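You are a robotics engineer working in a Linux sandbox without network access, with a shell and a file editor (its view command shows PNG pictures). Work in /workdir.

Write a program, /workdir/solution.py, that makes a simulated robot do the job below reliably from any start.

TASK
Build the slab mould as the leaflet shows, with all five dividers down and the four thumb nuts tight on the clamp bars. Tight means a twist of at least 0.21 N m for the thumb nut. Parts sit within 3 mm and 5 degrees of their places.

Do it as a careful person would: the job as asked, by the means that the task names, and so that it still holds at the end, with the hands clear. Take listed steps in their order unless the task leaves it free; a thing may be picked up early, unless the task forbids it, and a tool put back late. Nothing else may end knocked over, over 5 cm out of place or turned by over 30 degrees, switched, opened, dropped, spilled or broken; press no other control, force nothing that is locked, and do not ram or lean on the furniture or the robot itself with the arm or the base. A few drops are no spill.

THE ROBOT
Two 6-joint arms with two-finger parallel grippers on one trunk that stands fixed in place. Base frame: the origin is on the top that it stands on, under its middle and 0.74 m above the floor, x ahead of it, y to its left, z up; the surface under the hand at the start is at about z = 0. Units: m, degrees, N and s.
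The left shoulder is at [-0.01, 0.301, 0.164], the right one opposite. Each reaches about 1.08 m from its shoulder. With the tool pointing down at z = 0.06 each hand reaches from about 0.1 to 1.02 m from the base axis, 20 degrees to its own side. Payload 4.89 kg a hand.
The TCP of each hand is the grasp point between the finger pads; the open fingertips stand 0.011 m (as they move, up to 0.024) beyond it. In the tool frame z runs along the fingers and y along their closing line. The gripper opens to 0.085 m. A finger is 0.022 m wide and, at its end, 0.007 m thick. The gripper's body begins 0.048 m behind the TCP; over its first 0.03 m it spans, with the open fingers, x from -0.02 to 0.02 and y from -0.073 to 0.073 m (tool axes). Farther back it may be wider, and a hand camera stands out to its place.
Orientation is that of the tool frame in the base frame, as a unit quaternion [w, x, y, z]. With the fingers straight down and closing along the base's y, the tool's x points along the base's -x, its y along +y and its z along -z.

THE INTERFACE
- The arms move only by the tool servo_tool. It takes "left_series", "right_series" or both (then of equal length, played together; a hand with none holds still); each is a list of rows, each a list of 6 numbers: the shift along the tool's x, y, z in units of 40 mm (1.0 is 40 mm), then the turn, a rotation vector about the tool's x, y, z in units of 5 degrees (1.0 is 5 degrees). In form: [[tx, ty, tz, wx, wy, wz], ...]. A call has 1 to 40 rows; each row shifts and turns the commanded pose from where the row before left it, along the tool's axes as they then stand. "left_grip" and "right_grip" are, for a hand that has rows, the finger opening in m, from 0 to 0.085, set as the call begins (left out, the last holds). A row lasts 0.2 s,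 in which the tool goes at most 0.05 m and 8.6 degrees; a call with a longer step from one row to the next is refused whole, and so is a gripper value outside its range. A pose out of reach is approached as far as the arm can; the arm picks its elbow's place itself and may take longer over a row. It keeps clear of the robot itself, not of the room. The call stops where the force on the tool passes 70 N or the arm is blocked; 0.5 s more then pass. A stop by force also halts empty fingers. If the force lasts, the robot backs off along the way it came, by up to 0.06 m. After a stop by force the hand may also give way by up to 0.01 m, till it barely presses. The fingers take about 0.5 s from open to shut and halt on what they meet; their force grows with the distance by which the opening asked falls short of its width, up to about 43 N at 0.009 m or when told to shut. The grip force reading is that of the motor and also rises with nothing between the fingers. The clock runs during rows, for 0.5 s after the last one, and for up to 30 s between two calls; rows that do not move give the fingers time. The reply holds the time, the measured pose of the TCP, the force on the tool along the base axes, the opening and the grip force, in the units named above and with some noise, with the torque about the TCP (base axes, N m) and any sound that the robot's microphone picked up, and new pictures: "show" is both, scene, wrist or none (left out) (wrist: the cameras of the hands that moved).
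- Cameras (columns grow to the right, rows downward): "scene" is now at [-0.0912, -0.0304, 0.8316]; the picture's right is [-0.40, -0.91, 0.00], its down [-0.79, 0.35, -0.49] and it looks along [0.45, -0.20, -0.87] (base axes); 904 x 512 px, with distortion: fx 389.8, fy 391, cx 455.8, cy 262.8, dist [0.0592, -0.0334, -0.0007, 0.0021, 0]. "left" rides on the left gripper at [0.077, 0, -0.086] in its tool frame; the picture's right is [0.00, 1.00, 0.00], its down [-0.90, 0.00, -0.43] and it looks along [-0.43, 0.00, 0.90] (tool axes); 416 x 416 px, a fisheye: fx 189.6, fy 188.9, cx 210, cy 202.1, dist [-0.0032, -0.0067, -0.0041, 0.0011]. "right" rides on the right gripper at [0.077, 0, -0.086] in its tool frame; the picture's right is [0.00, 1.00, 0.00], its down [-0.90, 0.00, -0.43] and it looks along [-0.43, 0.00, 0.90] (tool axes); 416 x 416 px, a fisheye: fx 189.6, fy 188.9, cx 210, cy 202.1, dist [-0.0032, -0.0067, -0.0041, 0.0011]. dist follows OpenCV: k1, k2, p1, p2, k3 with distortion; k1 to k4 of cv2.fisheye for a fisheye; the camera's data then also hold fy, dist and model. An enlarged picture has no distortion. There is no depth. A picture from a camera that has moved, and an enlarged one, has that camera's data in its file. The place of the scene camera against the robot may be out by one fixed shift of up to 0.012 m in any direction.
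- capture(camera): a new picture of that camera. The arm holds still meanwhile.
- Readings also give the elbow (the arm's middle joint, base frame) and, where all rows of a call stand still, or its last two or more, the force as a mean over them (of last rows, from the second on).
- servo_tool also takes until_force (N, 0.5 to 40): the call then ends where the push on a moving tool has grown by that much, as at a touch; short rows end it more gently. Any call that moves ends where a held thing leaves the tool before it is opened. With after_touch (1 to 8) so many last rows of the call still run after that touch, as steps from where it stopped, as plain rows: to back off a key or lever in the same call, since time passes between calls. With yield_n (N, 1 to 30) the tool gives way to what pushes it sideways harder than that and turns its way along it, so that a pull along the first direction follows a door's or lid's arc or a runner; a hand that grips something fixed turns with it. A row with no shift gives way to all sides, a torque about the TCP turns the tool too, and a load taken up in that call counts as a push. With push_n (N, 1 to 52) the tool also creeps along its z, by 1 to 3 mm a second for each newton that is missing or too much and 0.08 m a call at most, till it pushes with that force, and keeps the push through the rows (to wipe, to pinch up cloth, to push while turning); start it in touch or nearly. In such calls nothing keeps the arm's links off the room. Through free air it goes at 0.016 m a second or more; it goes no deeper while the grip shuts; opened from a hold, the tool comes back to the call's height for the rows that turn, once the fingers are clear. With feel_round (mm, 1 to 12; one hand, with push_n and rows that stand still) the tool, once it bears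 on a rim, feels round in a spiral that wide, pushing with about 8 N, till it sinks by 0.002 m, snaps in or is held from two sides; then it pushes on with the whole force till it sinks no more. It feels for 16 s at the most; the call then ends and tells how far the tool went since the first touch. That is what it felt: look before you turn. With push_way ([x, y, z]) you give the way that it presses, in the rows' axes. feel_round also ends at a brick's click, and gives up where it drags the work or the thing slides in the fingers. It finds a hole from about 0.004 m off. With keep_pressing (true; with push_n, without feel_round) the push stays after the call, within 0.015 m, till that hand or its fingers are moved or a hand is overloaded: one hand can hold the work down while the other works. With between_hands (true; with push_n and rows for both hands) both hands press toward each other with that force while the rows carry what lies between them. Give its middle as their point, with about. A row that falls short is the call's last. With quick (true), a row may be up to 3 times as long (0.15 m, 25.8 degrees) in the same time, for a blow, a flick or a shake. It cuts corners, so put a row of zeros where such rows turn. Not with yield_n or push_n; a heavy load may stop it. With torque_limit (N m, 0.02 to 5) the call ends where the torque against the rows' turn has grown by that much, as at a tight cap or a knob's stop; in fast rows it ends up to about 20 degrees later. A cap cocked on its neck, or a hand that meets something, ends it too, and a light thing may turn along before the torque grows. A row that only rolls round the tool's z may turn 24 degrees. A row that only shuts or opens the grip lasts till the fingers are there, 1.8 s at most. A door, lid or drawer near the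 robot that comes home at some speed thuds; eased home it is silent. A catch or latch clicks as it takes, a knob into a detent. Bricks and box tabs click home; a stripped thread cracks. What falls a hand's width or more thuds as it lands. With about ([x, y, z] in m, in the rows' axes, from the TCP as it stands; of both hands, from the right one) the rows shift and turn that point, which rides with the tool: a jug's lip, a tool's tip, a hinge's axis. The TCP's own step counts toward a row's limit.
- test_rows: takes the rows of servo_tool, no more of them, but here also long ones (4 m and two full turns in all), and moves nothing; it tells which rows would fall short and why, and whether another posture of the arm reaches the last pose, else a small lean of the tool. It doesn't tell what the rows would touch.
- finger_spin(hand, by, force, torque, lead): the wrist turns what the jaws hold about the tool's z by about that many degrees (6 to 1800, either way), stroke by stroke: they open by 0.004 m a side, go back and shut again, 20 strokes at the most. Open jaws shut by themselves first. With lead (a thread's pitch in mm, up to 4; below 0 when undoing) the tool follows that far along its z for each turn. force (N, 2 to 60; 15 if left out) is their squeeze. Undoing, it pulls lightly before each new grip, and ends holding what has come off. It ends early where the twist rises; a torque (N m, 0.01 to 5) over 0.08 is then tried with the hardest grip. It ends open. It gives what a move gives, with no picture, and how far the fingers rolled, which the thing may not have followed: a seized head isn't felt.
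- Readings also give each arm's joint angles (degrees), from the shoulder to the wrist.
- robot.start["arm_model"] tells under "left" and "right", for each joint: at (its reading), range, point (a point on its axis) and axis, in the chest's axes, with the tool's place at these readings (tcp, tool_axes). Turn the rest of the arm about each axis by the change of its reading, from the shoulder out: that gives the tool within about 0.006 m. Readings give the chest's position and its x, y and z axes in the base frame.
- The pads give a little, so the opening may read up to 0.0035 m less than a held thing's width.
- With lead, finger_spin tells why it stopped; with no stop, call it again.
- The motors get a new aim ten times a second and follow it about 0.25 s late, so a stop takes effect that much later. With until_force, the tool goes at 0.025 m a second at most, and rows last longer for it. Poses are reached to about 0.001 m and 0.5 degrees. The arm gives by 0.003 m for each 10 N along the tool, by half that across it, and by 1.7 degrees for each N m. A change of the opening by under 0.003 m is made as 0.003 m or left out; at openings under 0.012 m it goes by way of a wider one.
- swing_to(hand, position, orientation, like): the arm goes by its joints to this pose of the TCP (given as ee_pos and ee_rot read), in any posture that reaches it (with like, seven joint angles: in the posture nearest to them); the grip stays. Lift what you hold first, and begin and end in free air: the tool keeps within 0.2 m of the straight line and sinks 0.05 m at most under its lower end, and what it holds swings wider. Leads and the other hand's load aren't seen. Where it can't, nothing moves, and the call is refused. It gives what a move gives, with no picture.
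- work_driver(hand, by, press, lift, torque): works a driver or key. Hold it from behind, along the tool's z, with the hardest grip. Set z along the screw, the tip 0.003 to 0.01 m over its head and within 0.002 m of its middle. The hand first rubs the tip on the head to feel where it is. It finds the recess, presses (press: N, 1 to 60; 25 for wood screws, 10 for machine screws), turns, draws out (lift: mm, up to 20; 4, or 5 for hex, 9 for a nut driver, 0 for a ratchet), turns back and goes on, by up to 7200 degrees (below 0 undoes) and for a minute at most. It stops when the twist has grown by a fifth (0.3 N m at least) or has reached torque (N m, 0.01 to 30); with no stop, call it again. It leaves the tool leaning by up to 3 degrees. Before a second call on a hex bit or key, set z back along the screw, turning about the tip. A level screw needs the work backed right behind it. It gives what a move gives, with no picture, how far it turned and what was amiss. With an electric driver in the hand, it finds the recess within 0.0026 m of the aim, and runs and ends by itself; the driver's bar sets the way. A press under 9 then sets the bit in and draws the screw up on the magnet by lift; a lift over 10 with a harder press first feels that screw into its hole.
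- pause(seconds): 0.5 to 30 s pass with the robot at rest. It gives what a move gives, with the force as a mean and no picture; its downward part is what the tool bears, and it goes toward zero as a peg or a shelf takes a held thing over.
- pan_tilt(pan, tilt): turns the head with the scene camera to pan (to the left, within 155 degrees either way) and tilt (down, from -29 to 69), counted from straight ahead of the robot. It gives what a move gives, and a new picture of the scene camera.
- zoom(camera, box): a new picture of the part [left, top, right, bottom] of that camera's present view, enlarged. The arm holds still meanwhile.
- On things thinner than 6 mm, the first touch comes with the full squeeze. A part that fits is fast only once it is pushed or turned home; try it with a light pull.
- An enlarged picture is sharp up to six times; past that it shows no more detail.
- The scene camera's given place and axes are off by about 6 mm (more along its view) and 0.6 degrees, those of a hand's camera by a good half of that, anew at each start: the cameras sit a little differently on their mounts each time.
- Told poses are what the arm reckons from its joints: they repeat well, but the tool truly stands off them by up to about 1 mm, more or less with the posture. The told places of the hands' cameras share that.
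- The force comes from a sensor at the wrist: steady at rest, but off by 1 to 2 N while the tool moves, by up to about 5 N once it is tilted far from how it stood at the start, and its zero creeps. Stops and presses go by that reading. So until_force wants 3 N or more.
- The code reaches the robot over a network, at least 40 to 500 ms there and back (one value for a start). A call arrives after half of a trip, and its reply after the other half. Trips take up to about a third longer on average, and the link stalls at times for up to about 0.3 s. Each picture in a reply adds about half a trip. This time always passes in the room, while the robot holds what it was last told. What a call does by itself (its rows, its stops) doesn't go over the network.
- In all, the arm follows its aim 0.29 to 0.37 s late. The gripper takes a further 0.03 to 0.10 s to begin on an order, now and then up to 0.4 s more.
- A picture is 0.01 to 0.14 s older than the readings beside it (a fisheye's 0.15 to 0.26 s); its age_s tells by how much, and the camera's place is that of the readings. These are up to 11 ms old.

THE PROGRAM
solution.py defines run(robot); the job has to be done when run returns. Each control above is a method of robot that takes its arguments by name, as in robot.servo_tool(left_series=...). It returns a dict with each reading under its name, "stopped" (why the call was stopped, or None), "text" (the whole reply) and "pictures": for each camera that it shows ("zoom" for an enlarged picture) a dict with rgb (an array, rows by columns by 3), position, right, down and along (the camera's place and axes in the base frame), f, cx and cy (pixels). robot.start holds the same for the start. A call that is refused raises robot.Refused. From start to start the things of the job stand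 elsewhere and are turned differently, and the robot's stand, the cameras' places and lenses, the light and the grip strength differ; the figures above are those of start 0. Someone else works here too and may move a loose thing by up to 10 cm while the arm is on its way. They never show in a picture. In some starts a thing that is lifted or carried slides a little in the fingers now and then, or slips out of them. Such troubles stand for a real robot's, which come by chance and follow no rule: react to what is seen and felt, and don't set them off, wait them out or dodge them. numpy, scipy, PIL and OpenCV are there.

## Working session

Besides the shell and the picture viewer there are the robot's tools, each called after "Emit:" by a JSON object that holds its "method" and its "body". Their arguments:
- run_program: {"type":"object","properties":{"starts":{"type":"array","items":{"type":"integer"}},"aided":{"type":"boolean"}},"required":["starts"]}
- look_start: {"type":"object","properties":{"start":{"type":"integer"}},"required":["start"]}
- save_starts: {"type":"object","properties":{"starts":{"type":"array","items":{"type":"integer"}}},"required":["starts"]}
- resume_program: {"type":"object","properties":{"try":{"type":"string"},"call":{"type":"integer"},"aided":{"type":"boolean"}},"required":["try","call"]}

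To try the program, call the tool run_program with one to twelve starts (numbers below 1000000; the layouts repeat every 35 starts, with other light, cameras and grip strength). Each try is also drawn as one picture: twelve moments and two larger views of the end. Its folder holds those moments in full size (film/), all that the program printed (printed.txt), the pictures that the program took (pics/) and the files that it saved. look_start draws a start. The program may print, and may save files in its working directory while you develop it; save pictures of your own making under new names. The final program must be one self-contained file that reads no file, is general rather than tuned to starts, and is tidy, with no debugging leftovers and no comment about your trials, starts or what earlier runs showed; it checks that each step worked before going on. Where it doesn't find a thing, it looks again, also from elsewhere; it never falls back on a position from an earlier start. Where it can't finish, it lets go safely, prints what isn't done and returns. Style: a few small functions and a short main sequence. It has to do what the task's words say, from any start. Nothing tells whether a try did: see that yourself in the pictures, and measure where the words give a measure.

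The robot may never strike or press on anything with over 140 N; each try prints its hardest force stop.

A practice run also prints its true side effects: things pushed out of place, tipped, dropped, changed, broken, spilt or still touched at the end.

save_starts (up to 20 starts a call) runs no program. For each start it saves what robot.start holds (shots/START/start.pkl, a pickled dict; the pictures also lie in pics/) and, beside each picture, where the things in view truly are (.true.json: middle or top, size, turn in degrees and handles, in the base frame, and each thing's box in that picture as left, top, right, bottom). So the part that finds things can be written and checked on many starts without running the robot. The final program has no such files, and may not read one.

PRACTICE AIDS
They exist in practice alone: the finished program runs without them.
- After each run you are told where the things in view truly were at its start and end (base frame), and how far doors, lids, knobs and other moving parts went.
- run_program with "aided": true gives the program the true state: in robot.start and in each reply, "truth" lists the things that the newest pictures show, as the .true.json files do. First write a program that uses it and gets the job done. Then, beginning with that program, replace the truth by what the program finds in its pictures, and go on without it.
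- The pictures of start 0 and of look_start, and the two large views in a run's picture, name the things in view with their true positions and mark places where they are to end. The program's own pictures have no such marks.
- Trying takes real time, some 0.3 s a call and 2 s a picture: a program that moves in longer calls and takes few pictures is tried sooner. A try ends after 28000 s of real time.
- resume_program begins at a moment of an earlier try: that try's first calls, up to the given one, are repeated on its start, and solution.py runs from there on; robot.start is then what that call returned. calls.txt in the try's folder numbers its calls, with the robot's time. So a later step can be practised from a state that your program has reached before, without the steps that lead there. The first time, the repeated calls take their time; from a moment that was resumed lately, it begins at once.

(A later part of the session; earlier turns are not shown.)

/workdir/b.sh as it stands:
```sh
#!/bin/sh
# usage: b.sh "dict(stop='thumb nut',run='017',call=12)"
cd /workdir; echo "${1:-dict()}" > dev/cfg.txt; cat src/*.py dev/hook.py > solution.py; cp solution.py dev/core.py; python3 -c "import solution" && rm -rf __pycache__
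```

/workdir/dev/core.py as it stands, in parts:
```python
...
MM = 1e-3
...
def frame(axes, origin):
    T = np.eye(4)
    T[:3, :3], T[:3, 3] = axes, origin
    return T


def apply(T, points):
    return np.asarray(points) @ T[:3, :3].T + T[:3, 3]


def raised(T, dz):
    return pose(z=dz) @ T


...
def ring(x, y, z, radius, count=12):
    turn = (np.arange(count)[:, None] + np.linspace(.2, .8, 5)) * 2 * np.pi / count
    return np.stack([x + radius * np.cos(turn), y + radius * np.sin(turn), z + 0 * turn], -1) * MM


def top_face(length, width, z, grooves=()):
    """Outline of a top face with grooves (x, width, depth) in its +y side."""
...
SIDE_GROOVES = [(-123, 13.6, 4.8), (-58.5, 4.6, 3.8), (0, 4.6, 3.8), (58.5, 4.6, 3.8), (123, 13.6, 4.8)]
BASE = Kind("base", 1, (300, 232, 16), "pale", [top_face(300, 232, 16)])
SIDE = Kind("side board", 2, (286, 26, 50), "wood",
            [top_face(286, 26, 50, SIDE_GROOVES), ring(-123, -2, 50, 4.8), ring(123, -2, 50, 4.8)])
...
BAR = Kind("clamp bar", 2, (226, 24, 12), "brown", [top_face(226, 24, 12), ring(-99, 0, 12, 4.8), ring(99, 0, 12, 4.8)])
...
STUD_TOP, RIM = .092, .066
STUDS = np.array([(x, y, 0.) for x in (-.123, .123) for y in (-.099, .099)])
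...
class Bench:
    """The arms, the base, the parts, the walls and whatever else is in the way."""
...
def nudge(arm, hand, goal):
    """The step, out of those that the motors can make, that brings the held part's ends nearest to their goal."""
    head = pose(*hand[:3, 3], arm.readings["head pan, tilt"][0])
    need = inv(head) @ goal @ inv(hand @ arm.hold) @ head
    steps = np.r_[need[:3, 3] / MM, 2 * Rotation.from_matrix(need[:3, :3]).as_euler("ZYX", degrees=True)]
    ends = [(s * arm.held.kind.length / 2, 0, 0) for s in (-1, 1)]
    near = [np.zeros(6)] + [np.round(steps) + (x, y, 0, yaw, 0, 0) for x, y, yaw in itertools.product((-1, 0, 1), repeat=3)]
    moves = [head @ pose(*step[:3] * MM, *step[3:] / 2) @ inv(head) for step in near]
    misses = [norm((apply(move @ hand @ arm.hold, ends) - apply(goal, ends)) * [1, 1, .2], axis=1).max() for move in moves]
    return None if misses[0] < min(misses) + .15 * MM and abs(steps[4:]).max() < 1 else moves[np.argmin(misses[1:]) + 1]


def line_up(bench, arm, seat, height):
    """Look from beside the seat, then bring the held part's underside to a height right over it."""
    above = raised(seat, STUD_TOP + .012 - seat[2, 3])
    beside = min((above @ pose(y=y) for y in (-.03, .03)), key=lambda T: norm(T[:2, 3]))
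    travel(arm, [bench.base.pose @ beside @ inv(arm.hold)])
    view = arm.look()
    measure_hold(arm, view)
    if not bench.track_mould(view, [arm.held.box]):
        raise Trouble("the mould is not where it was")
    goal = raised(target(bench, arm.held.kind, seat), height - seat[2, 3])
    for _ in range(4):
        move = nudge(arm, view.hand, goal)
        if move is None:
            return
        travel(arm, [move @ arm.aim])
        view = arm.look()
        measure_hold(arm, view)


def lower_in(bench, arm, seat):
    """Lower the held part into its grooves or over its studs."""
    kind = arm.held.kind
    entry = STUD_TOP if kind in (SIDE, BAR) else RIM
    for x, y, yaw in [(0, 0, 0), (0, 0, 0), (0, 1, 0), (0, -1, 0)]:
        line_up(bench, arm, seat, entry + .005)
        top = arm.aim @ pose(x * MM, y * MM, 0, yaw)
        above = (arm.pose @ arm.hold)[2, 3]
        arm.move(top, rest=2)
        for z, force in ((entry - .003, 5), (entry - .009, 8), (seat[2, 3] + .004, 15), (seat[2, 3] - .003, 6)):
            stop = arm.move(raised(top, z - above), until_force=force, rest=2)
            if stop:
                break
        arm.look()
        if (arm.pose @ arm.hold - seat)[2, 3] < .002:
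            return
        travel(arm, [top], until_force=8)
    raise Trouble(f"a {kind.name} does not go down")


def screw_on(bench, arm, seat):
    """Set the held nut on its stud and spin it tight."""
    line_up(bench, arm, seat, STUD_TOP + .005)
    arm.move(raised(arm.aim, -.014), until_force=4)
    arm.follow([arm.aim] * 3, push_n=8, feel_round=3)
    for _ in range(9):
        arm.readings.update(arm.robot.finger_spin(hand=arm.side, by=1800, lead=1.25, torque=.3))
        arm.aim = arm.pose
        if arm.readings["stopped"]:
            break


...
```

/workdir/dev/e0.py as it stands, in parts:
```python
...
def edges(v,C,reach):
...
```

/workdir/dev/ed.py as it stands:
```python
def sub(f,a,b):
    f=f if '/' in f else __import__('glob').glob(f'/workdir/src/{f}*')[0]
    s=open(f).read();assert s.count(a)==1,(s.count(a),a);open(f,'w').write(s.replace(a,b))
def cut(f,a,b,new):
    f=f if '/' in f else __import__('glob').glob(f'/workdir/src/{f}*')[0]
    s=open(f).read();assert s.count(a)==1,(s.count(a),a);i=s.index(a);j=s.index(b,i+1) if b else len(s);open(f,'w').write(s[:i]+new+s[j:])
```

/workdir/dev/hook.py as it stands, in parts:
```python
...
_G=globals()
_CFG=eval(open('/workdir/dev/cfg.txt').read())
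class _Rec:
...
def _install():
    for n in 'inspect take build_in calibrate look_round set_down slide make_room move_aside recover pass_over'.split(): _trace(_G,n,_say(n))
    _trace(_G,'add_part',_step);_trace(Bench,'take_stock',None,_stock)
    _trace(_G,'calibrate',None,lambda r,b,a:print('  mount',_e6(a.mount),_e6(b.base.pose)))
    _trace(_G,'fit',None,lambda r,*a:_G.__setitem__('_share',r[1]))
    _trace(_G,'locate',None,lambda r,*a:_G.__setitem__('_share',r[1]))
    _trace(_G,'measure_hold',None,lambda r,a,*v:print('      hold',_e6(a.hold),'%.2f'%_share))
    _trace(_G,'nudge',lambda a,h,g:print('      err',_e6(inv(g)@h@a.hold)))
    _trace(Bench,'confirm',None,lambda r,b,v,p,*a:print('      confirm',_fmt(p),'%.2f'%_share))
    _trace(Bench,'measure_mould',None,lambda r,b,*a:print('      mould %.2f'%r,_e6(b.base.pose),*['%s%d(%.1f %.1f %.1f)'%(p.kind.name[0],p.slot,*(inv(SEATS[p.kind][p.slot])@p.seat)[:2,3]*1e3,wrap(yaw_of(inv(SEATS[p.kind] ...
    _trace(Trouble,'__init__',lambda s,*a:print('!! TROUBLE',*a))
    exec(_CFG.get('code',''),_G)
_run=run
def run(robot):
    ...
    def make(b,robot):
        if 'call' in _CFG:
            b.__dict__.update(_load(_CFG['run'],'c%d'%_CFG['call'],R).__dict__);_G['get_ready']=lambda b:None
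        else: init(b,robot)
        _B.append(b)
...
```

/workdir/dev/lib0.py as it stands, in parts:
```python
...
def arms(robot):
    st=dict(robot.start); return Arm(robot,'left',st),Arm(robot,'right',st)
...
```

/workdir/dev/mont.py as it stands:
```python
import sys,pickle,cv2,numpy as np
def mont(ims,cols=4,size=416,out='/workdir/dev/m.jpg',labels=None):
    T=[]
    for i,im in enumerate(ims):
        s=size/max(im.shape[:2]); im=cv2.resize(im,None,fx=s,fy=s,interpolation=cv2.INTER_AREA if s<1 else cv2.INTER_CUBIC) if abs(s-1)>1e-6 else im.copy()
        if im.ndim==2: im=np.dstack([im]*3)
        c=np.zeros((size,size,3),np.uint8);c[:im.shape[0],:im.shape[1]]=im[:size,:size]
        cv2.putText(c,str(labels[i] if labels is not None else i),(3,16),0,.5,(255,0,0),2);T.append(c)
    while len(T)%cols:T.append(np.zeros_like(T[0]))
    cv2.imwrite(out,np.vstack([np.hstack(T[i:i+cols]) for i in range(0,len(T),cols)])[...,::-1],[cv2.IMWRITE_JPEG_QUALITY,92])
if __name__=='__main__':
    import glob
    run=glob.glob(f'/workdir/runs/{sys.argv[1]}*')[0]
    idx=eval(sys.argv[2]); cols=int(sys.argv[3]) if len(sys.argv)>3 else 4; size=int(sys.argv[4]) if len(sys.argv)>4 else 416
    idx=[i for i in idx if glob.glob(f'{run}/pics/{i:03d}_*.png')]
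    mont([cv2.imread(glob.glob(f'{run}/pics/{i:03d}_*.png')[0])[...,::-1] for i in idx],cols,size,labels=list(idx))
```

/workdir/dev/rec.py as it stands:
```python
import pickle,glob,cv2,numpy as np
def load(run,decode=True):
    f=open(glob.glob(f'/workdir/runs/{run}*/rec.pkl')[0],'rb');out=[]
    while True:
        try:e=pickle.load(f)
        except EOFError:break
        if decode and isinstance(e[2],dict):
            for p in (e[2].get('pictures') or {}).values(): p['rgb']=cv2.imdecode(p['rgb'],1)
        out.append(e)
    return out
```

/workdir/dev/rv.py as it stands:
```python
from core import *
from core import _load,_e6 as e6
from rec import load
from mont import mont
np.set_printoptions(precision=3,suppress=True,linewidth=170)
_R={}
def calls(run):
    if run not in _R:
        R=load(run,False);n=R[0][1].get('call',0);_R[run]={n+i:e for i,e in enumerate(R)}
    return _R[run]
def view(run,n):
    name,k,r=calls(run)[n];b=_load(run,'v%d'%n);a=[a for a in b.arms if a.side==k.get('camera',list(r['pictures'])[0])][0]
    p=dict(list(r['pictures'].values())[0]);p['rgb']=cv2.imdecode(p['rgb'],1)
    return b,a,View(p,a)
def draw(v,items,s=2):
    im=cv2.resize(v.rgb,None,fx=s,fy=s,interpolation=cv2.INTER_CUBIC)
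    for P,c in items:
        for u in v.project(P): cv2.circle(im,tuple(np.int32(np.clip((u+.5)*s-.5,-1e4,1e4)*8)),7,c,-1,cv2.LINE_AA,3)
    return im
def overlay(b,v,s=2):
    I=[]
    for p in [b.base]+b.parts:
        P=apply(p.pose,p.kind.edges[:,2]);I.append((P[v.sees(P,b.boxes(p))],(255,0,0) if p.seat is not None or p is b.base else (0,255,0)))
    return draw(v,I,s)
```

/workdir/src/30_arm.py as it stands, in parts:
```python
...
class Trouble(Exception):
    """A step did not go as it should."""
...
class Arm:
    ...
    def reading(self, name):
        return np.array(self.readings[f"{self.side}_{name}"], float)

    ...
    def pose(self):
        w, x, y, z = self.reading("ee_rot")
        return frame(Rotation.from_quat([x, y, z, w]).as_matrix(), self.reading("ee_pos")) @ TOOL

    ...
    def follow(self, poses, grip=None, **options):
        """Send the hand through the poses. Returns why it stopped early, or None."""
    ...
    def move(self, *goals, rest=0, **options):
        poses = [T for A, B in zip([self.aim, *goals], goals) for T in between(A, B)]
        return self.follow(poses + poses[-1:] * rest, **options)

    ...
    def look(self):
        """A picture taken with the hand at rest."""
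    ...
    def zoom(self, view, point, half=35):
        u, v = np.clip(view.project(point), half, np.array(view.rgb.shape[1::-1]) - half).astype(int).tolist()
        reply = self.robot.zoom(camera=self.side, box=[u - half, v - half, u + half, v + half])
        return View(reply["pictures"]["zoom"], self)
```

Emit:
{"method": "run_program", "body": {"starts": [7]}}

```text
start 7: the program ran to its end; ended at 199 s after 115 calls; force stops 0; side effects: slab side1 is still touched; picture: runs/019_start7/film.png
truly, at the start (base frame, m): slab mould base middle [0.315, -0.152, 0.046], turned -93.0 degrees; side board middle [0.355, 0.05, 0.025], turned 0.0 degrees; end board middle [0.364, 0.189, 0.025], turned -2.0 degrees; clamp bar middle [0.33, -0.544, 0.006], turned -5.0 degrees; side board middle [0.304, 0.131, 0.025], turned -179.0 degrees; end board middle [0.269, 0.257, 0.025], turned -178.0 degrees; clamp bar middle [0.3, -0.648, 0.006], turned -1.0 degrees; long divider middle [0.368, -0.352, 0.028], turned -2.0 degrees; long divider middle [0.367, -0.384, 0.028], turned -2.0 degrees; cross divider middle [0.366, -0.417, 0.028], turned -2.0 degrees; cross divider middle [0.365, -0.45, 0.028], turned -2.0 degrees; cross divider middle [0.364, -0.483, 0.028], turned -2.0 degrees; thumb nut middle [0.552, 0.245, 0.009], turned 135.0 degrees; thumb nut middle [0.543, 0.183, 0.009], turned -65.0 degrees; thumb nut middle [0.535, -0.387, 0.009], turned 80.0 degrees; thumb nut middle [0.493, -0.47, 0.009], turned -22.0 degrees
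truly, at the end (base frame, m): slab mould base middle [0.318, -0.152, 0.053], turned -92.0 degrees; side board middle [0.221, -0.148, 0.042], turned -92.0 degrees; end board middle [0.364, 0.189, 0.025], turned -2.0 degrees; clamp bar middle [0.33, -0.544, 0.006], turned -5.0 degrees; side board middle [0.412, -0.157, 0.104], turned 88.0 degrees; end board middle [0.269, 0.257, 0.025], turned -178.0 degrees; clamp bar middle [0.3, -0.648, 0.006], turned -1.0 degrees; long divider middle [0.368, -0.352, 0.028], turned -2.0 degrees; long divider middle [0.367, -0.384, 0.028], turned -2.0 degrees; cross divider middle [0.366, -0.417, 0.028], turned -2.0 degrees; cross divider middle [0.365, -0.45, 0.028], turned -2.0 degrees; cross divider middle [0.364, -0.483, 0.028], turned -2.0 degrees; thumb nut middle [0.552, 0.245, 0.009], turned 135.0 degrees; thumb nut middle [0.543, 0.183, 0.009], turned -65.0 degrees; thumb nut middle [0.535, -0.387, 0.009], turned 80.0 degrees; thumb nut middle [0.493, -0.47, 0.009], turned -22.0 degrees
 travel
    raise Trouble(f"the {arm.side} arm was stopped on its way ({stop})")
<run_path>.Trouble: the left arm was stopped on its way (stopped in row 1 (left hand): the force on the tool changed by as much as was asked; the commanded pose now lies on the row's line, as far along as the tool got)
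```

```bash
cd /workdir && grep mount runs/019*/o.txt; sed -n '/> build_in/,/=====/p' runs/019*/o.txt | cut -c1-170 | head -64
```

```text
  mount [3.9 1.5 -1.6 | -0.4 0.2 0.2] [315.1 -151.6 0.0 | 87.4 0.0 0.0]
  mount [3.4 1.4 -5.3 | -0.0 0.0 -0.3] [315.2 -152.4 0.0 | 87.3 0.0 0.0]
> build_in plan 0.4 slot1 turn0 grip 0.2 left side board[354.7 50.6 0.0 | 0.0 0.0 0.0] hand[0.0 0.0 53.0 | 0.0 0.0 0.0] o40
   # 42 t92 R 2  [454.3 -276.2 379.2 | 0.1 -0.1 0.1] F 0.3 -0.1 0.3 M 0.04 0.06 0.0 w85.2  
   # 43 t96 L 15  [217.9 -147.5 177.9 | -92.4 -0.1 -0.2] F 0.2 0.0 -1.7 M 0.01 0.04 0.01 w26.0  
   # 44 t98 L 1  [247.9 -148.5 156.8 | -92.4 -0.1 -0.2] F -0.1 -0.5 -1.7 M 0.06 -0.01 -0.01 w26.0  
   # 45 t99 L 1 LOOK [247.7 -148.6 157.1 | -92.4 -0.1 -0.2] F -0.14 -0.54 -1.52 M 0.07 0.02 -0.01 w26.0  
      hold [0.1 0.7 -52.3 | -0.0 -0.1 -0.0] 0.97
      mould 0.99 [315.6 -152.6 0.0 | 87.3 0.0 0.0]
      err [-0.7 29.6 7.8 | 0.2 -0.0 -0.1]
   # 46 t100 L 1  [218.8 -147.8 149.5 | -92.4 -0.1 -0.2] F 0.4 -0.2 -1.6 M 0.03 0.07 0.02 w26.0  
   # 47 t101 L 1 LOOK [219.1 -147.9 149.6 | -92.4 -0.1 -0.2] F 0.34 -0.26 -1.71 M 0.04 0.07 0.01 w26.0  
      hold [0.2 0.7 -51.9 | 0.0 -0.2 -0.0] 1.00
      err [0.1 1.1 0.7 | 0.2 -0.2 -0.1]
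   # 48 t102 L 1  [217.2 -147.3 148.1 | -92.4 -0.1 -0.2] F 0.0 0.0 -1.6 M 0.01 0.0 0.01 w26.0  
   # 49 t103 L 1 LOOK [217.3 -147.3 148.1 | -92.4 -0.1 -0.2] F 0.27 -0.17 -1.55 M 0.04 0.06 0.02 w26.0  
      hold [0.3 0.7 -51.8 | 0.0 -0.2 0.0] 1.00
      err [-0.4 -0.8 -0.7 | 0.2 -0.2 -0.1]
   # 50 t104 L 1  [218.4 -147.6 149.6 | -92.4 -0.1 -0.2] F 0.2 -0.3 -1.8 M 0.04 0.06 0.01 w26.0  
   # 51 t106 L 1 LOOK [218.3 -147.5 149.6 | -92.4 -0.1 -0.2] F 0.3 -0.15 -1.72 M -0.01 0.11 0.0 w26.0  
      hold [0.3 0.7 -51.7 | 0.0 -0.3 0.0] 1.00
      err [-0.2 0.2 0.9 | 0.2 -0.3 -0.1]
   # 52 t107 L 3  [218.3 -147.5 149.6 | -92.4 -0.1 -0.2] F 0.25 -0.2 -1.77 M 0.03 0.07 0.01 w26.0  
   # 53 t109 L 3 until_force=5 [218.1 -147.5 140.3 | -92.4 -0.1 -0.2] F 0.17 -0.41 -1.82 M 0.03 0.04 0.02 w26.0  
   # 54 t110 L 3 until_force=8 [218.3 -147.4 134.6 | -92.4 -0.1 -0.2] F 0.13 -0.25 -1.81 M 0.05 0.02 0.01 w26.0  
   # 55 t114 L 4 until_force=15 [218.3 -147.8 71.4 | -92.4 -0.1 -0.2] F 0.19 -0.1 -1.72 M 0.07 0.05 0.0 w26.0  
   # 56 t116 L 3 until_force=6 [218.4 -147.7 69.0 | -92.4 -0.1 -0.2] F 0.0 0.1 -1.9 M 0.0 0.01 0.03 w26.0 STOP touch 
   # 57 t117 L 1 LOOK [218.4 -147.8 69.3 | -92.4 -0.1 -0.2] F 0.02 -0.13 -1.78 M 0.04 0.0 0.02 w26.0  
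   # 58 t118 L 1 grip=0.04 [218.4 -147.8 69.3 | -92.4 -0.1 -0.2] F 0.03 -0.15 -0.14 M 0.05 0.02 0.02 w39.6  
   # 59 t119 L 1  [218.1 -147.9 113.9 | -92.4 -0.1 -0.2] F -0.1 -0.8 -0.1 M 0.11 0.01 0.01 w39.6  
   # 60 t121 L 1 grip=0.06 [218.9 -147.6 153.9 | -92.4 -0.1 -0.2] F 0.0 -0.2 -0.4 M 0.05 0.02 -0.01 w60.7  
   # 61 t122 L 1 LOOK [218.8 -147.6 153.8 | -92.4 -0.1 -0.2] F -0.08 -0.29 -0.41 M 0.06 0.02 -0.01 w60.7  
      mould 0.97 [315.5 -152.5 0.0 | 87.5 0.0 0.0] s1(0.1 -0.2 0.0)
===== side board call 61 t 122.0 cpu 26
> build_in plan 0.5 slot0 turn0 grip 0.2 left side board[304.1 131.6 0.0 | -179.2 0.0 0.0] hand[0.0 0.0 53.0 | 180.0 0.0 0.0] o40
   # 70 t137 R 2  [473.6 -347.4 379.3 | -9.8 0.0 0.5] F -0.5 0.3 0.0 M -0.04 -0.05 -0.01 w85.2  
   # 71 t141 L 15  [412.4 -156.3 177.3 | -92.8 0.1 -0.2] F 0.0 0.4 -1.8 M -0.03 0.01 -0.01 w26.0  
   # 72 t142 L 1  [382.0 -154.7 156.0 | -92.9 0.1 -0.2] F 0.7 -0.4 -2.0 M 0.07 0.13 0.01 w26.0  
   # 73 t144 L 1 LOOK [382.1 -154.5 156.1 | -92.8 0.1 -0.2] F 0.46 -0.32 -1.97 M 0.08 0.12 0.01 w26.0  
      hold [1.0 0.6 -52.2 | 179.8 0.0 0.0] 0.98
      mould 0.97 [314.6 -152.5 0.0 | 87.3 0.0 0.0] s1(0.2 -0.2 0.0)
      err [0.3 29.0 6.9 | -0.5 -0.1 0.2]
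   # 74 t145 L 1  [411.4 -156.6 149.1 | -92.4 0.1 -0.2] F 0.0 -0.4 -1.9 M 0.05 0.02 0.02 w26.0  
   # 75 t146 L 1 LOOK [411.5 -156.6 149.2 | -92.3 0.1 -0.2] F -0.08 -0.43 -1.96 M 0.07 0.01 0.02 w26.0  
      hold [1.0 0.7 -52.1 | 179.8 0.1 0.0] 1.00
      err [-0.4 -0.5 0.1 | 0.1 -0.1 0.2]
   # 76 t147 L 3  [411.5 -156.6 149.2 | -92.3 0.1 -0.2] F -0.07 -0.4 -1.99 M 0.08 -0.02 0.01 w26.0  
   # 77 t149 L 3 until_force=5 [411.7 -156.7 144.4 | -92.3 0.1 -0.2] F -0.34 2.05 2.97 M 0.05 0.05 0.01 w26.0 STOP touch 
   # 78 t150 L 1 LOOK [411.7 -156.7 144.6 | -92.3 0.1 -0.2] F 0.33 -0.29 -1.91 M 0.05 0.06 0.01 w26.0  
   # 79 t151 L 1 until_force=8 [411.5 -156.4 149.2 | -92.3 0.1 -0.2] F 0.2 -0.4 -1.6 M 0.05 0.05 0.01 w26.0  
   # 80 t152 L 1  [380.9 -154.2 155.8 | -92.9 0.1 -0.2] F 0.2 -0.5 -1.7 M 0.08 0.04 0.0 w26.0  
   # 81 t153 L 1 LOOK [381.1 -154.1 155.8 | -92.8 0.2 -0.3] F 0.21 -0.49 -1.95 M 0.07 0.03 -0.01 w26.0  
      hold [1.0 0.6 -52.1 | 179.8 0.1 0.0] 1.00
      mould 0.99 [314.8 -152.7 0.0 | 87.3 0.0 0.0] s1(0.1 -0.2 0.0)
      err [0.8 30.2 6.7 | -0.4 -0.1 0.2]
   # 82 t155 L 1  [410.6 -157.0 148.8 | -92.4 0.2 -0.3] F 0.2 -0.4 -2.0 M 0.05 0.04 0.0 w26.0  
   # 83 t156 L 1 LOOK [410.6 -157.1 148.9 | -92.3 0.2 -0.3] F -0.08 -0.23 -1.84 M 0.05 0.0 0.0 w26.0  
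      hold [1.1 0.7 -52.0 | 179.8 0.1 0.0] 0.98
      err [-0.9 0.6 -0.1 | 0.1 -0.1 0.2]
   # 84 t157 L 1  [411.9 -156.2 149.0 | -92.3 0.2 -0.3] F -0.1 -0.3 -2.0 M 0.03 -0.02 0.01 w26.0  
   # 85 t158 L 1 LOOK [411.8 -156.3 148.9 | -92.3 0.2 -0.3] F 0.06 -0.35 -1.87 M 0.03 0.01 0.01 w26.0  
      hold [1.1 0.7 -51.9 | 179.8 0.2 0.0] 0.98
      err [-0.1 -0.6 -0.0 | 0.1 -0.0 0.2]
   # 86 t159 L 1  [410.6 -156.0 149.1 | -92.4 0.1 -0.2] F 0.2 -0.2 -2.1 M 0.02 0.05 0.02 w26.0  
   # 87 t160 L 1 LOOK [410.6 -156.3 148.4 | -92.3 0.1 -0.2] F 0.05 -0.22 -1.91 M -0.01 0.02 0.02 w26.0  
      hold [1.1 0.7 -51.9 | 179.8 0.2 0.0] 1.00
```

```bash
cd /workdir && sed -n '/# 88 /,$p' runs/019*/o.txt | grep -v "hold\|L 1  \[" | cut -c1-170 | head -32; cat > dev/t.py <<'E'
from rv import *
C=calls('019');A=None
H=pose(yaw=C[0][2]['head pan, tilt'][0])[:3,:3]
def P(r):
    w,x,y,z=r['left_ee_rot'];return frame(Rotation.from_quat([x,y,z,w]).as_matrix(),r['left_ee_pos'])
last=P(C[0][2])
for n in range(1,110):
    name,k,r=C[n]
    if 'left_series' in k:
        S=np.eye(4)
        for row in k['left_series']: S=S@frame(Rotation.from_rotvec(np.array(row[3:])*5,degrees=True).as_matrix(),np.array(row[:3])*.04)
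        now=P(r);c=H.T@last[:3,:3]@S[:3,3]*1e3
        if 0.01<norm(c)<35 and n>43: print(n,c.round(2),(H.T@(P(C[n+1][2]) if 'show' in C[n+1][1] else now)[:3,3]*1e3-H.T@last[:3,3]*1e3).round(1),(H.T@now[:3,3]*1e3).round(1))
        last=now
E
cd dev; python3 t.py
```

```text
   # 89 t162 L 1 LOOK [411.5 -156.1 149.0 | -92.3 0.1 -0.2] F -0.12 -0.15 -1.94 M 0.03 -0.02 0.03 w26.0  
   # 90 t164 L 3  [411.5 -156.1 149.0 | -92.3 0.1 -0.2] F -0.15 -0.2 -1.93 M 0.04 -0.01 0.03 w26.0  
   # 91 t166 L 3 until_force=5 [411.6 -156.4 141.0 | -92.3 0.1 -0.2] F -0.06 0.43 -1.48 M 0.03 0.0 0.02 w26.0  
   # 92 t167 L 3 until_force=8 [411.3 -156.3 134.7 | -92.3 0.1 -0.2] F 0.06 -0.33 -1.74 M 0.03 0.01 0.01 w26.0  
   # 93 t169 L 4 until_force=15 [411.6 -156.2 126.6 | -92.3 0.1 -0.2] F 0.1 -0.3 -0.9 M 0.0 0.02 0.01 w26.0 STOP touch 
   # 94 t170 L 1 LOOK [411.6 -156.3 126.8 | -92.3 0.1 -0.2] F 0.07 -0.25 -1.76 M 0.05 0.04 0.01 w26.0  
   # 95 t172 L 1 until_force=8 [411.3 -156.1 148.9 | -92.3 0.1 -0.2] F 0.2 -0.1 -2.5 M 0.0 0.04 0.01 w26.0  
   # 97 t174 L 1 LOOK [381.1 -154.8 155.9 | -92.8 0.1 -0.2] F 0.4 -0.27 -2.15 M 0.02 0.05 0.01 w26.0  
      mould 0.97 [314.9 -152.6 0.0 | 87.3 0.0 0.0] s1(0.1 -0.3 0.0)
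      err [-0.0 30.2 7.2 | -0.3 0.1 0.2]
   # 99 t176 L 1 LOOK [411.0 -156.2 148.8 | -92.3 0.2 -0.3] F -0.22 0.01 -2.17 M 0.01 0.02 0.01 w26.0  
      err [-0.1 0.3 0.1 | 0.1 0.1 0.2]
   # 100 t178 L 3  [412.8 -156.4 148.4 | -92.3 0.2 -0.3] F -0.01 -0.01 -2.17 M -0.02 0.01 0.01 w26.0  
   # 101 t180 L 3 until_force=5 [412.7 -156.3 143.8 | -92.3 0.2 -0.3] F 0.12 1.93 -0.46 M 0.04 0.04 0.0 w26.0 STOP touch 
   # 102 t181 L 1 LOOK [412.8 -156.2 143.9 | -92.4 0.2 -0.3] F -0.1 0.1 -2.14 M 0.0 -0.01 -0.01 w26.0  
   # 103 t182 L 1 until_force=8 [412.5 -156.3 149.1 | -92.4 0.2 -0.3] F 0.2 -0.2 -2.5 M 0.02 0.07 0.0 w26.0  
   # 105 t184 L 1 LOOK [381.7 -154.8 155.8 | -92.9 0.2 -0.3] F 0.56 0.06 -2.0 M 0.0 0.07 0.01 w26.0  
      mould 0.98 [314.8 -152.5 0.0 | 87.3 0.0 0.0] s1(0.1 -0.3 0.0)
      err [-0.2 29.5 7.1 | -0.4 0.1 0.2]
   # 107 t186 L 1 LOOK [410.4 -155.9 148.9 | -92.4 0.1 -0.2] F -0.11 -0.25 -2.19 M 0.05 0.02 0.02 w26.0  
      err [0.0 0.8 0.1 | 0.1 0.1 0.2]
   # 109 t188 L 1 LOOK [411.7 -156.3 148.6 | -92.4 0.1 -0.2] F -0.07 -0.06 -1.91 M 0.0 0.02 0.02 w26.0  
      err [-0.3 -0.6 -0.2 | 0.1 0.1 0.2]
   # 110 t190 L 3  [410.6 -155.8 149.0 | -92.4 0.1 -0.2] F -0.04 0.04 -2.03 M -0.05 0.02 0.01 w26.0  
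   # 111 t192 L 3 until_force=5 [411.0 -156.1 140.8 | -92.5 0.1 -0.2] F 0.61 -0.12 -1.71 M -0.06 -0.02 -0.07 w26.0  
   # 112 t193 L 3 until_force=8 [411.0 -156.2 134.8 | -92.5 0.2 -0.2] F 0.86 -0.17 -1.71 M 0.05 0.05 -0.04 w26.0  
   # 113 t195 L 4 until_force=15 [410.9 -156.5 118.4 | -92.4 0.2 -0.1] F 1.2 -0.1 -1.3 M 0.04 0.03 -0.01 w26.0 STOP touch 
   # 114 t196 L 1 LOOK [410.9 -156.5 118.4 | -92.4 0.2 -0.2] F 1.44 -0.45 -2.65 M -0.17 0.0 -0.12 w26.0  
   # 115 t198 L 1 until_force=8 [411.7 -156.1 131.9 | -92.3 0.2 0.2] F 4.3 -0.9 -4.6 M 0.13 -0.1 -0.02 w26.0 STOP touch 
!! TROUBLE the left arm was stopped on its way (stopped in row 1 (left hand): the force on the tool changed by as much as was asked; the commanded pose now lies on the ro
Traceback (most recent call last):
  File "solution.py", line 1272, in run
46 [-29.01  -5.13  -7.88] [-28.1  -5.2  -7.5] [244.6 -99.5 149.5]
48 [-1.   -0.01 -1.  ] [-1.9  0.2 -1.5] [242.9 -99.3 148.1]
50 [1.   0.01 1.  ] [1.  0.  1.5] [244.1 -99.4 149.6]
53 [-0.03 -0.02 -8.86] [-0.2 -0.  -9.3] [243.8 -99.4 140.3]
54 [-0.02 -0.01 -6.  ] [ 0.2  0.1 -5.7] [244.  -99.2 134.6]
56 [-0.03 -0.02 -7.  ] [ 0.1  0.  -2.1] [244.2 -99.5  69. ]
74 [28.98  3.89 -7.13] [29.2  4.  -6.9] [434.9 -68.4 149.1]
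77 [-0.04  0.   -8.09] [ 0.2 -0.1 -4.6] [435.2 -68.4 144.4]
79 [ 0.02 -0.    5.3 ] [-0.3  0.3  4.6] [434.9 -68.2 149.2]
80 [-30.47  -4.4    6.54] [-30.2  -4.    6.6] [404.5 -72.3 155.8]
82 [29.99  3.79 -7.17] [29.5  3.1 -6.9] [434.1 -69.  148.8]
84 [0.01 1.   0.  ] [1. 1. 0.] [435.3 -67.9 149. ]
86 [-1.    0.01  0.01] [-1.2 -0.2 -0.5] [433.9 -68.  149.1]
88 [ 1.   -0.01 -0.  ] [0.8 0.4 0.6] [434.8 -67.8 149. ]
91 [-0.03 -0.01 -8.16] [ 0.2 -0.3 -8. ] [435.  -68.2 141. ]
92 [-0.03 -0.   -6.  ] [-0.3  0.  -6.3] [434.7 -68.1 134.7]
95 [ 0.09  0.02 22.5 ] [-0.3  0.1 22.1] [434.6 -67.9 148.9]
96 [-29.77  -4.94   6.86] [-29.8  -5.    7. ] [404.5 -73.  155.8]
98 [30.    4.84 -7.13] [29.5  4.8 -7.1] [434.6 -68.  148.7]
100 [ 0.99  0.17 -0.01] [ 1.8  0.2 -0.4] [436.2 -67.9 148.4]
101 [-0.04 -0.02 -8.07] [-0.   0.2 -4.5] [436.1 -67.8 143.8]
103 [0.03 0.01 5.04] [-0.3 -0.2  5.2] [435.9 -67.9 149.1]
104 [-30.94  -4.92   7.07] [-30.4  -4.9   6.7] [405.1 -72.9 155.8]
106 [29.    4.76 -7.17] [28.3  4.8 -6.9] [433.7 -67.8 148.9]
108 [ 1.   -0.01 -0.  ] [ 1.4 -0.1 -0.3] [435.1 -68.  148.7]
```

```bash
cd /workdir && python3 - <<'E'
import sys;sys.path.insert(0,'/workdir/dev')
from ed import *
sub('/workdir/dev/hook.py',"'c%d'%_CFG['call'],R)","_CFG.get('tag','c')+str(_CFG['call']),R)")
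sub('/workdir/dev/hook.py',"exec(_CFG.get('code',''),_G)","if 'code' in _CFG: exec(open('/workdir/dev/'+_CFG['code']).read(),_G)")
E
cat > dev/x1.py <<'E'
def _run(robot):
    b=Bench(robot);a=b.arms[0];top=a.aim
    a.move(raised(top@pose(y=-.03),.007));v=a.look()
    S=apply(b.base.pose,STUDS+[0,0,.085]);s=min(S,key=lambda s:norm(s-v.told[:3,3]))
    a.zoom(v,s);a.zoom(v,apply(v.hand@a.hold,[.123,0,.05]))
    a.move(raised(top@pose(y=-.07),-.04));v=a.look();a.zoom(v,s-[0,0,.01]);a.move(raised(top@pose(y=-.07),.007),raised(top,.007),top,rest=2)
    for d in ((0,0,0),(0,-1,0),(1,0,0)):
        a.move(raised(top,-.014),until_force=8)
        for z in range(16,50,4):
            a.move(raised(top@pose(d[0]*MM,d[1]*MM),-z*MM),rest=2)
            if abs(a.reading('wrist_force')).max()>30:break
        v=a.look();a.zoom(v,apply(v.hand@a.hold,[.123,0,.05]))
        a.move(raised(top,-.014),until_force=10,rest=2)
E
./b.sh "dict(run='019',call=89,tag='v',code='x1.py')"
```

```text
(no output)
```

Emit:
{"method": "resume_program", "body": {"try": "019_start7", "call": 89}}

```text
start 7: the program ran to its end; ended at 227 s after 47 calls; force stops 0; side effects: slab side1 is still touched; picture: runs/020_start7/film.png
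truly, at the start (base frame, m): slab mould base middle [0.315, -0.152, 0.046], turned -93.0 degrees; side board middle [0.355, 0.05, 0.025], turned 0.0 degrees; end board middle [0.364, 0.189, 0.025], turned -2.0 degrees; clamp bar middle [0.33, -0.544, 0.006], turned -5.0 degrees; side board middle [0.304, 0.131, 0.025], turned -179.0 degrees; end board middle [0.269, 0.257, 0.025], turned -178.0 degrees; clamp bar middle [0.3, -0.648, 0.006], turned -1.0 degrees; long divider middle [0.368, -0.352, 0.028], turned -2.0 degrees; long divider middle [0.367, -0.384, 0.028], turned -2.0 degrees; cross divider middle [0.366, -0.417, 0.028], turned -2.0 degrees; cross divider middle [0.365, -0.45, 0.028], turned -2.0 degrees; cross divider middle [0.364, -0.483, 0.028], turned -2.0 degrees; thumb nut middle [0.552, 0.245, 0.009], turned 135.0 degrees; thumb nut middle [0.543, 0.183, 0.009], turned -65.0 degrees; thumb nut middle [0.535, -0.387, 0.009], turned 80.0 degrees; thumb nut middle [0.493, -0.47, 0.009], turned -22.0 degrees
truly, at the end (base frame, m): slab mould base middle [0.314, -0.153, 0.046], turned -92.0 degrees; side board middle [0.217, -0.149, 0.041], turned -92.0 degrees; end board middle [0.364, 0.189, 0.025], turned -2.0 degrees; clamp bar middle [0.33, -0.544, 0.006], turned -5.0 degrees; side board middle [0.41, -0.158, 0.104], turned 88.0 degrees; end board middle [0.269, 0.257, 0.025], turned -178.0 degrees; clamp bar middle [0.3, -0.648, 0.006], turned -1.0 degrees; long divider middle [0.368, -0.352, 0.028], turned -2.0 degrees; long divider middle [0.367, -0.384, 0.028], turned -2.0 degrees; cross divider middle [0.366, -0.417, 0.028], turned -2.0 degrees; cross divider middle [0.365, -0.45, 0.028], turned -2.0 degrees; cross divider middle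 [0.364, -0.483, 0.028], turned -2.0 degrees; thumb nut middle [0.552, 0.245, 0.009], turned 135.0 degrees; thumb nut middle [0.543, 0.183, 0.009], turned -65.0 degrees; thumb nut middle [0.535, -0.387, 0.009], turned 80.0 degrees; thumb nut middle [0.493, -0.47, 0.009], turned -22.0 degrees
```

```bash
cd /workdir && cut -c1-130 runs/020*/o.txt | sed -n '9,60p' | grep -v "LOOK\|zoom"; cd dev; python3 - <<'E'
from rv import *
C=calls('020');N=[n for n in C if C[n][0]=='zoom'];ims=[]
for n in N:
    b,a,v=view('020',n);a.held.pose=v.hand@a.hold
    P=np.concatenate([apply(b.base.pose,ring(x*1e3,y*1e3,z,4,24)[:,2]) for x,y,_ in STUDS for z in (92,66,16)])
    ims.append(draw(v,[(P,(255,0,0)),(apply(a.held.pose,SIDE.edges[:,2]),(0,255,0)),(apply(b.base.pose,BASE.edges[:,2]),(255,0,0))],1))
mont(ims,3,500,labels=N)
E
```

```text
   # 98 t172 L 1 until_force=8 [411.4 -155.8 135.0 | -92.4 0.1 -0.2] F 0.1 -0.2 -1.6 M 0.02 0.01 0.02 w26.0  
   # 99 t174 L 3  [411.0 -155.9 132.9 | -92.4 0.2 -0.2] F 0.36 -0.07 -1.86 M 0.03 0.0 -0.03 w26.0  
   # 100 t175 L 3  [411.1 -156.0 128.8 | -92.4 0.2 -0.2] F 0.34 -0.16 -1.89 M 0.01 0.08 0.0 w26.0  
   # 101 t177 L 3  [411.1 -156.0 125.5 | -92.4 0.4 -0.3] F 0.07 -0.44 -0.51 M 0.2 0.0 0.01 w26.0  
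   # 102 t178 L 3  [411.4 -155.9 121.2 | -92.4 0.4 -0.3] F 0.48 -0.97 0.05 M 0.2 0.02 -0.05 w26.0  
   # 103 t180 L 3  [411.2 -156.4 118.8 | -92.4 0.2 -0.1] F 0.18 -1.82 3.42 M 0.09 -0.01 -0.01 w26.0  
   # 104 t181 L 3  [411.3 -156.3 118.6 | -92.4 0.2 -0.2] F -1.86 -0.95 10.38 M 0.15 0.1 0.0 w26.0  
   # 105 t183 L 3  [411.6 -155.8 108.9 | -92.4 -0.2 -0.2] F 0.33 -1.94 -1.73 M -0.18 0.09 0.04 w26.0  
   # 106 t184 L 3  [411.7 -155.6 105.2 | -92.4 -0.1 -0.2] F 0.25 0.46 -1.38 M -0.21 0.1 -0.01 w26.0  
   # 107 t186 L 3  [411.5 -155.8 101.3 | -92.4 0.2 -0.2] F 0.3 0.7 -1.09 M -0.05 0.07 0.04 w26.0  
   # 110 t190 L 3 until_force=10 [412.6 -155.9 125.5 | -92.4 0.4 1.9] F 4.2 0.2 -5.4 M -0.03 -0.22 -0.02 w26.4 STOP touch 
   # 111 t191 L 1 until_force=8 [411.1 -155.5 132.2 | -92.3 0.5 2.8] F -0.2 0.4 -11.2 M -0.13 -0.82 -0.03 w26.4  
   # 112 t192 L 3  [411.0 -155.8 131.6 | -92.3 0.5 2.6] F 2.07 -0.27 -9.39 M 0.02 -0.7 0.03 w26.4  
   # 113 t194 L 3  [411.2 -155.6 128.4 | -92.4 0.4 2.0] F 4.45 -0.08 -5.6 M 0.02 -0.3 -0.01 w26.4  
   # 114 t195 L 3  [411.4 -155.6 124.9 | -92.3 0.4 1.8] F 4.47 0.0 -5.45 M -0.15 -0.23 -0.02 w26.0  
   # 115 t197 L 3  [410.8 -155.5 120.6 | -92.3 0.4 1.6] F 4.84 -0.3 -4.69 M 0.15 -0.04 0.03 w26.0  
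   # 116 t198 L 3  [410.8 -155.4 116.4 | -92.3 0.5 1.6] F 4.58 -0.18 -4.57 M 0.06 -0.12 0.06 w26.0  
   # 117 t200 L 3  [410.9 -155.2 112.9 | -92.3 0.4 1.6] F 4.78 -0.1 -4.61 M -0.06 -0.11 0.03 w26.0  
   # 118 t201 L 3  [411.4 -155.5 109.1 | -92.4 0.4 1.5] F 5.45 0.11 -3.73 M -0.04 0.06 -0.01 w26.0  
   # 119 t203 L 3  [411.6 -155.3 105.6 | -92.3 0.4 1.4] F 5.52 -0.09 -3.59 M -0.05 0.02 0.06 w26.0  
   # 120 t204 L 3  [411.9 -155.3 103.7 | -92.3 0.4 1.6] F 5.0 1.36 0.07 M -0.07 0.04 0.04 w26.0  
   # 123 t208 L 3 until_force=10 [410.8 -156.5 133.0 | -92.3 0.4 0.2] F 4.39 0.51 -3.39 M 0.01 -0.08 -0.2 w26.0  
   # 124 t209 L 1 until_force=8 [410.8 -156.5 133.1 | -92.3 0.4 0.2] F 4.58 0.67 -3.06 M -0.02 -0.09 -0.2 w26.0  
   # 125 t211 L 3  [410.8 -156.6 132.7 | -92.3 0.5 0.2] F 4.01 4.31 0.86 M 0.01 -0.06 -0.2 w26.0  
   # 126 t212 L 3  [411.1 -156.4 128.7 | -92.3 0.5 0.2] F 4.06 4.87 0.84 M 0.08 -0.11 -0.2 w26.0  
   # 127 t214 L 3  [411.1 -156.5 124.9 | -92.3 0.5 0.2] F 4.52 4.46 0.84 M 0.03 -0.09 -0.19 w26.0  
   # 128 t215 L 3  [410.9 -155.9 121.2 | -92.1 0.5 0.2] F 4.64 4.36 1.07 M 0.04 -0.09 -0.19 w26.0  
   # 129 t217 L 3  [411.1 -155.9 117.5 | -92.1 0.4 0.2] F 3.97 5.8 1.97 M 0.02 -0.04 -0.17 w26.0  
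   # 130 t218 L 3  [411.0 -156.5 113.3 | -92.2 0.6 0.1] F 4.08 4.97 1.59 M 0.17 -0.01 -0.21 w26.0  
   # 131 t220 L 3  [411.1 -156.6 108.3 | -92.2 0.7 0.1] F 4.43 3.67 0.28 M 0.15 -0.01 -0.21 w26.0  
   # 132 t221 L 3  [411.0 -156.5 104.2 | -92.2 0.7 0.1] F 4.41 3.75 0.75 M 0.1 -0.02 -0.17 w26.0  
   # 133 t223 L 3  [411.1 -156.7 100.2 | -92.2 0.7 0.1] F 4.28 4.22 0.8 M 0.08 -0.07 -0.18 w26.0  
   # 136 t227 L 3 until_force=10 [410.3 -156.4 133.4 | -91.9 -0.4 -0.2] F 1.66 0.47 -2.95 M 0.03 0.02 -0.13 w26.0  
END t 227.1 cpu 1
```

View /workdir/dev/m.jpg

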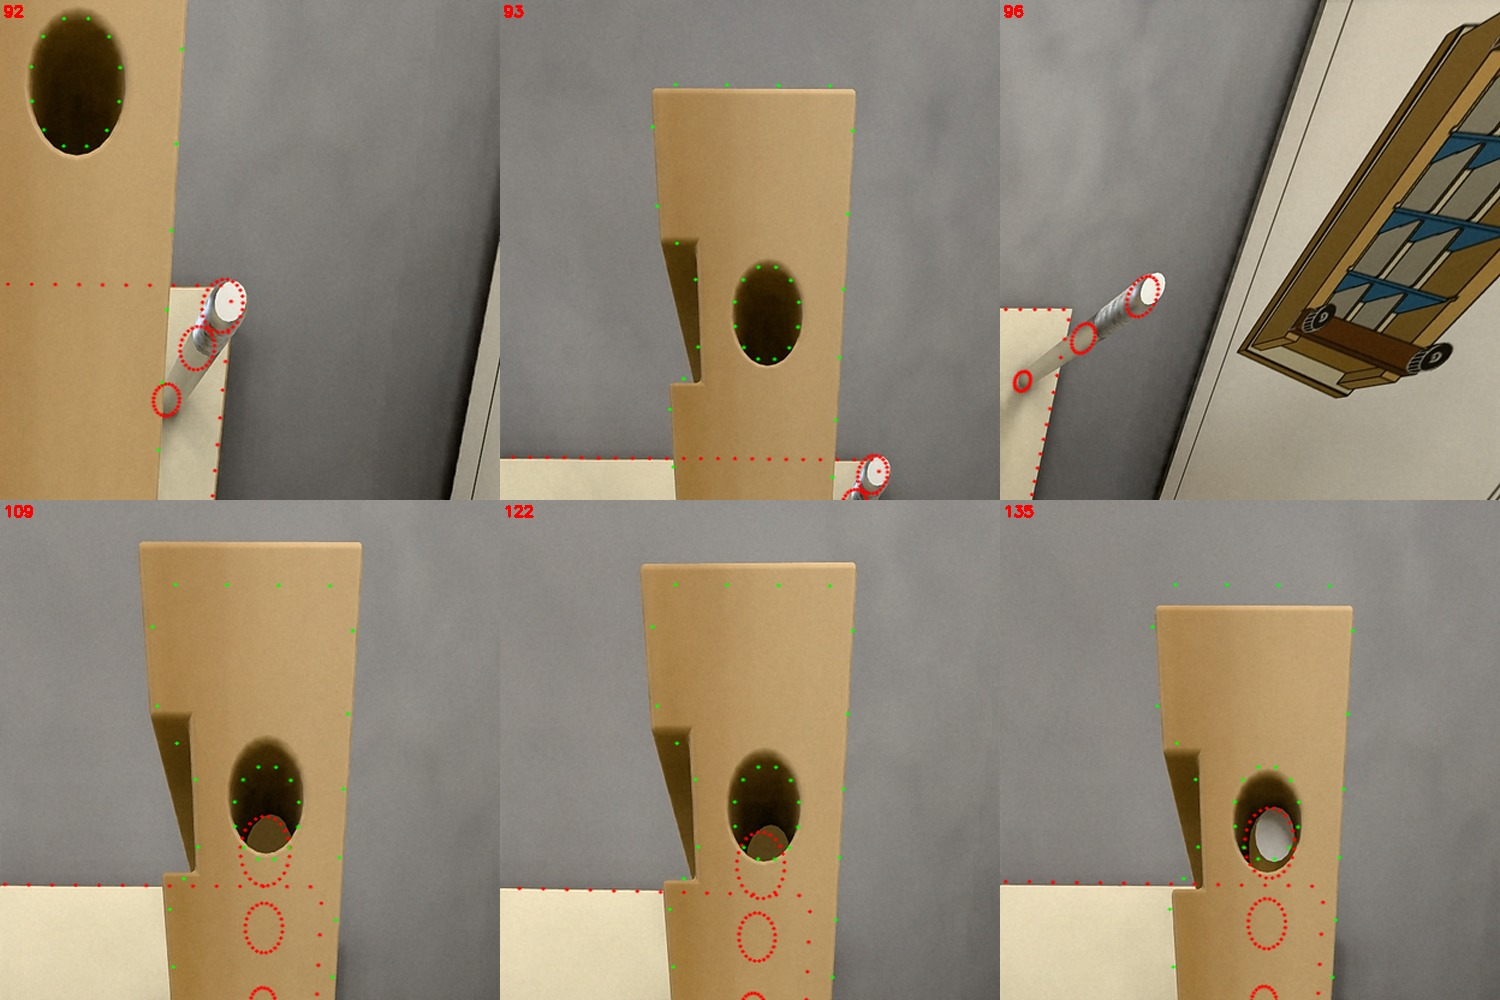

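```bash
cd /workdir && python3 - <<'E'
import sys;sys.path.insert(0,'/workdir/dev')
from ed import *
sub('10','[top_face(300, 232, 16)]','[top_face(299.3, 231.3, 16)]')
sub('50','for y in (-.03, .03)','for y in (-.04, .04)')
sub('50','min(misses) + .15 * MM','max(.6 * MM, min(misses) + .25 * MM)')
sub('50','''    for _ in range(4):
        move = nudge''','''    for _ in range(3):
        move = nudge''')
cut('50','def lower_in','def screw_on','''def lower_in(bench, arm, seat):
    """Lower the held part into its grooves or over its studs."""
    kind = arm.held.kind
    entry = STUD_TOP if kind in (SIDE, BAR) else RIM
    line_up(bench, arm, seat, entry + .005)
    for _ in range(5):
        arm.move(raised(arm.aim, -(arm.pose @ arm.hold - seat)[2, 3] - .004), until_force=7)
        if (arm.pose @ arm.hold - seat)[2, 3] < .0025:
            arm.look()
            return
        arm.look()
        arm.follow([arm.aim] * 3, push_n=12, feel_round=2)
    raise Trouble(f"a {kind.name} does not go down")


''')
E
./b.sh "dict(run='019',call=61,stop='thumb nut')"
```

```text
(no output)
```

Emit:
{"method": "resume_program", "body": {"try": "019_start7", "call": 61}}

```text
start 7: the program ran to its end; ended at 492 s after 201 calls; force stops 0; side effects: none; picture: runs/021_start7/film.png
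truly, at the start (base frame, m): slab mould base middle [0.315, -0.152, 0.046], turned -93.0 degrees; side board middle [0.355, 0.05, 0.025], turned 0.0 degrees; end board middle [0.364, 0.189, 0.025], turned -2.0 degrees; clamp bar middle [0.33, -0.544, 0.006], turned -5.0 degrees; side board middle [0.304, 0.131, 0.025], turned -179.0 degrees; end board middle [0.269, 0.257, 0.025], turned -178.0 degrees; clamp bar middle [0.3, -0.648, 0.006], turned -1.0 degrees; long divider middle [0.368, -0.352, 0.028], turned -2.0 degrees; long divider middle [0.367, -0.384, 0.028], turned -2.0 degrees; cross divider middle [0.366, -0.417, 0.028], turned -2.0 degrees; cross divider middle [0.365, -0.45, 0.028], turned -2.0 degrees; cross divider middle [0.364, -0.483, 0.028], turned -2.0 degrees; thumb nut middle [0.552, 0.245, 0.009], turned 135.0 degrees; thumb nut middle [0.543, 0.183, 0.009], turned -65.0 degrees; thumb nut middle [0.535, -0.387, 0.009], turned 80.0 degrees; thumb nut middle [0.493, -0.47, 0.009], turned -22.0 degrees
truly, at the end (base frame, m): slab mould base middle [0.315, -0.152, 0.046], turned -93.0 degrees; side board middle [0.217, -0.148, 0.041], turned -93.0 degrees; end board middle [0.321, -0.029, 0.041], turned 177.0 degrees; clamp bar middle [0.31, -0.275, 0.072], turned -2.0 degrees; side board middle [0.413, -0.156, 0.041], turned 87.0 degrees; end board middle [0.31, -0.274, 0.041], turned -2.0 degrees; clamp bar middle [0.3, -0.648, 0.006], turned -1.0 degrees; long divider middle [0.343, -0.153, 0.038], turned 87.0 degrees; long divider middle [0.286, -0.151, 0.038], turned 87.0 degrees; cross divider middle [0.317, -0.094, 0.038], turned -2.0 degrees; cross divider middle [0.315, -0.152, 0.038], turned -2.0 degrees; cross divider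 middle [0.312, -0.211, 0.038], turned -2.0 degrees; thumb nut middle [0.552, 0.245, 0.009], turned 135.0 degrees; thumb nut middle [0.543, 0.183, 0.009], turned -65.0 degrees; thumb nut middle [0.535, -0.387, 0.009], turned 80.0 degrees; thumb nut middle [0.493, -0.47, 0.009], turned -22.0 degrees
olution.py", line 1002, in inspect
    go(bench, arm, raised(hand, LOOK), then=[hand], grip=.06)
    ~~^^^^^^^^^^^^^^^^^^^^^^^^^^^^^^^^^^^^^^^^^^^^^^^^^^^^^^^
  File "solution.py", line 850, in go
    raise NoWay(f"the {arm.side} arm has no free way")
<run_path>.NoWay: the right arm has no free way
```

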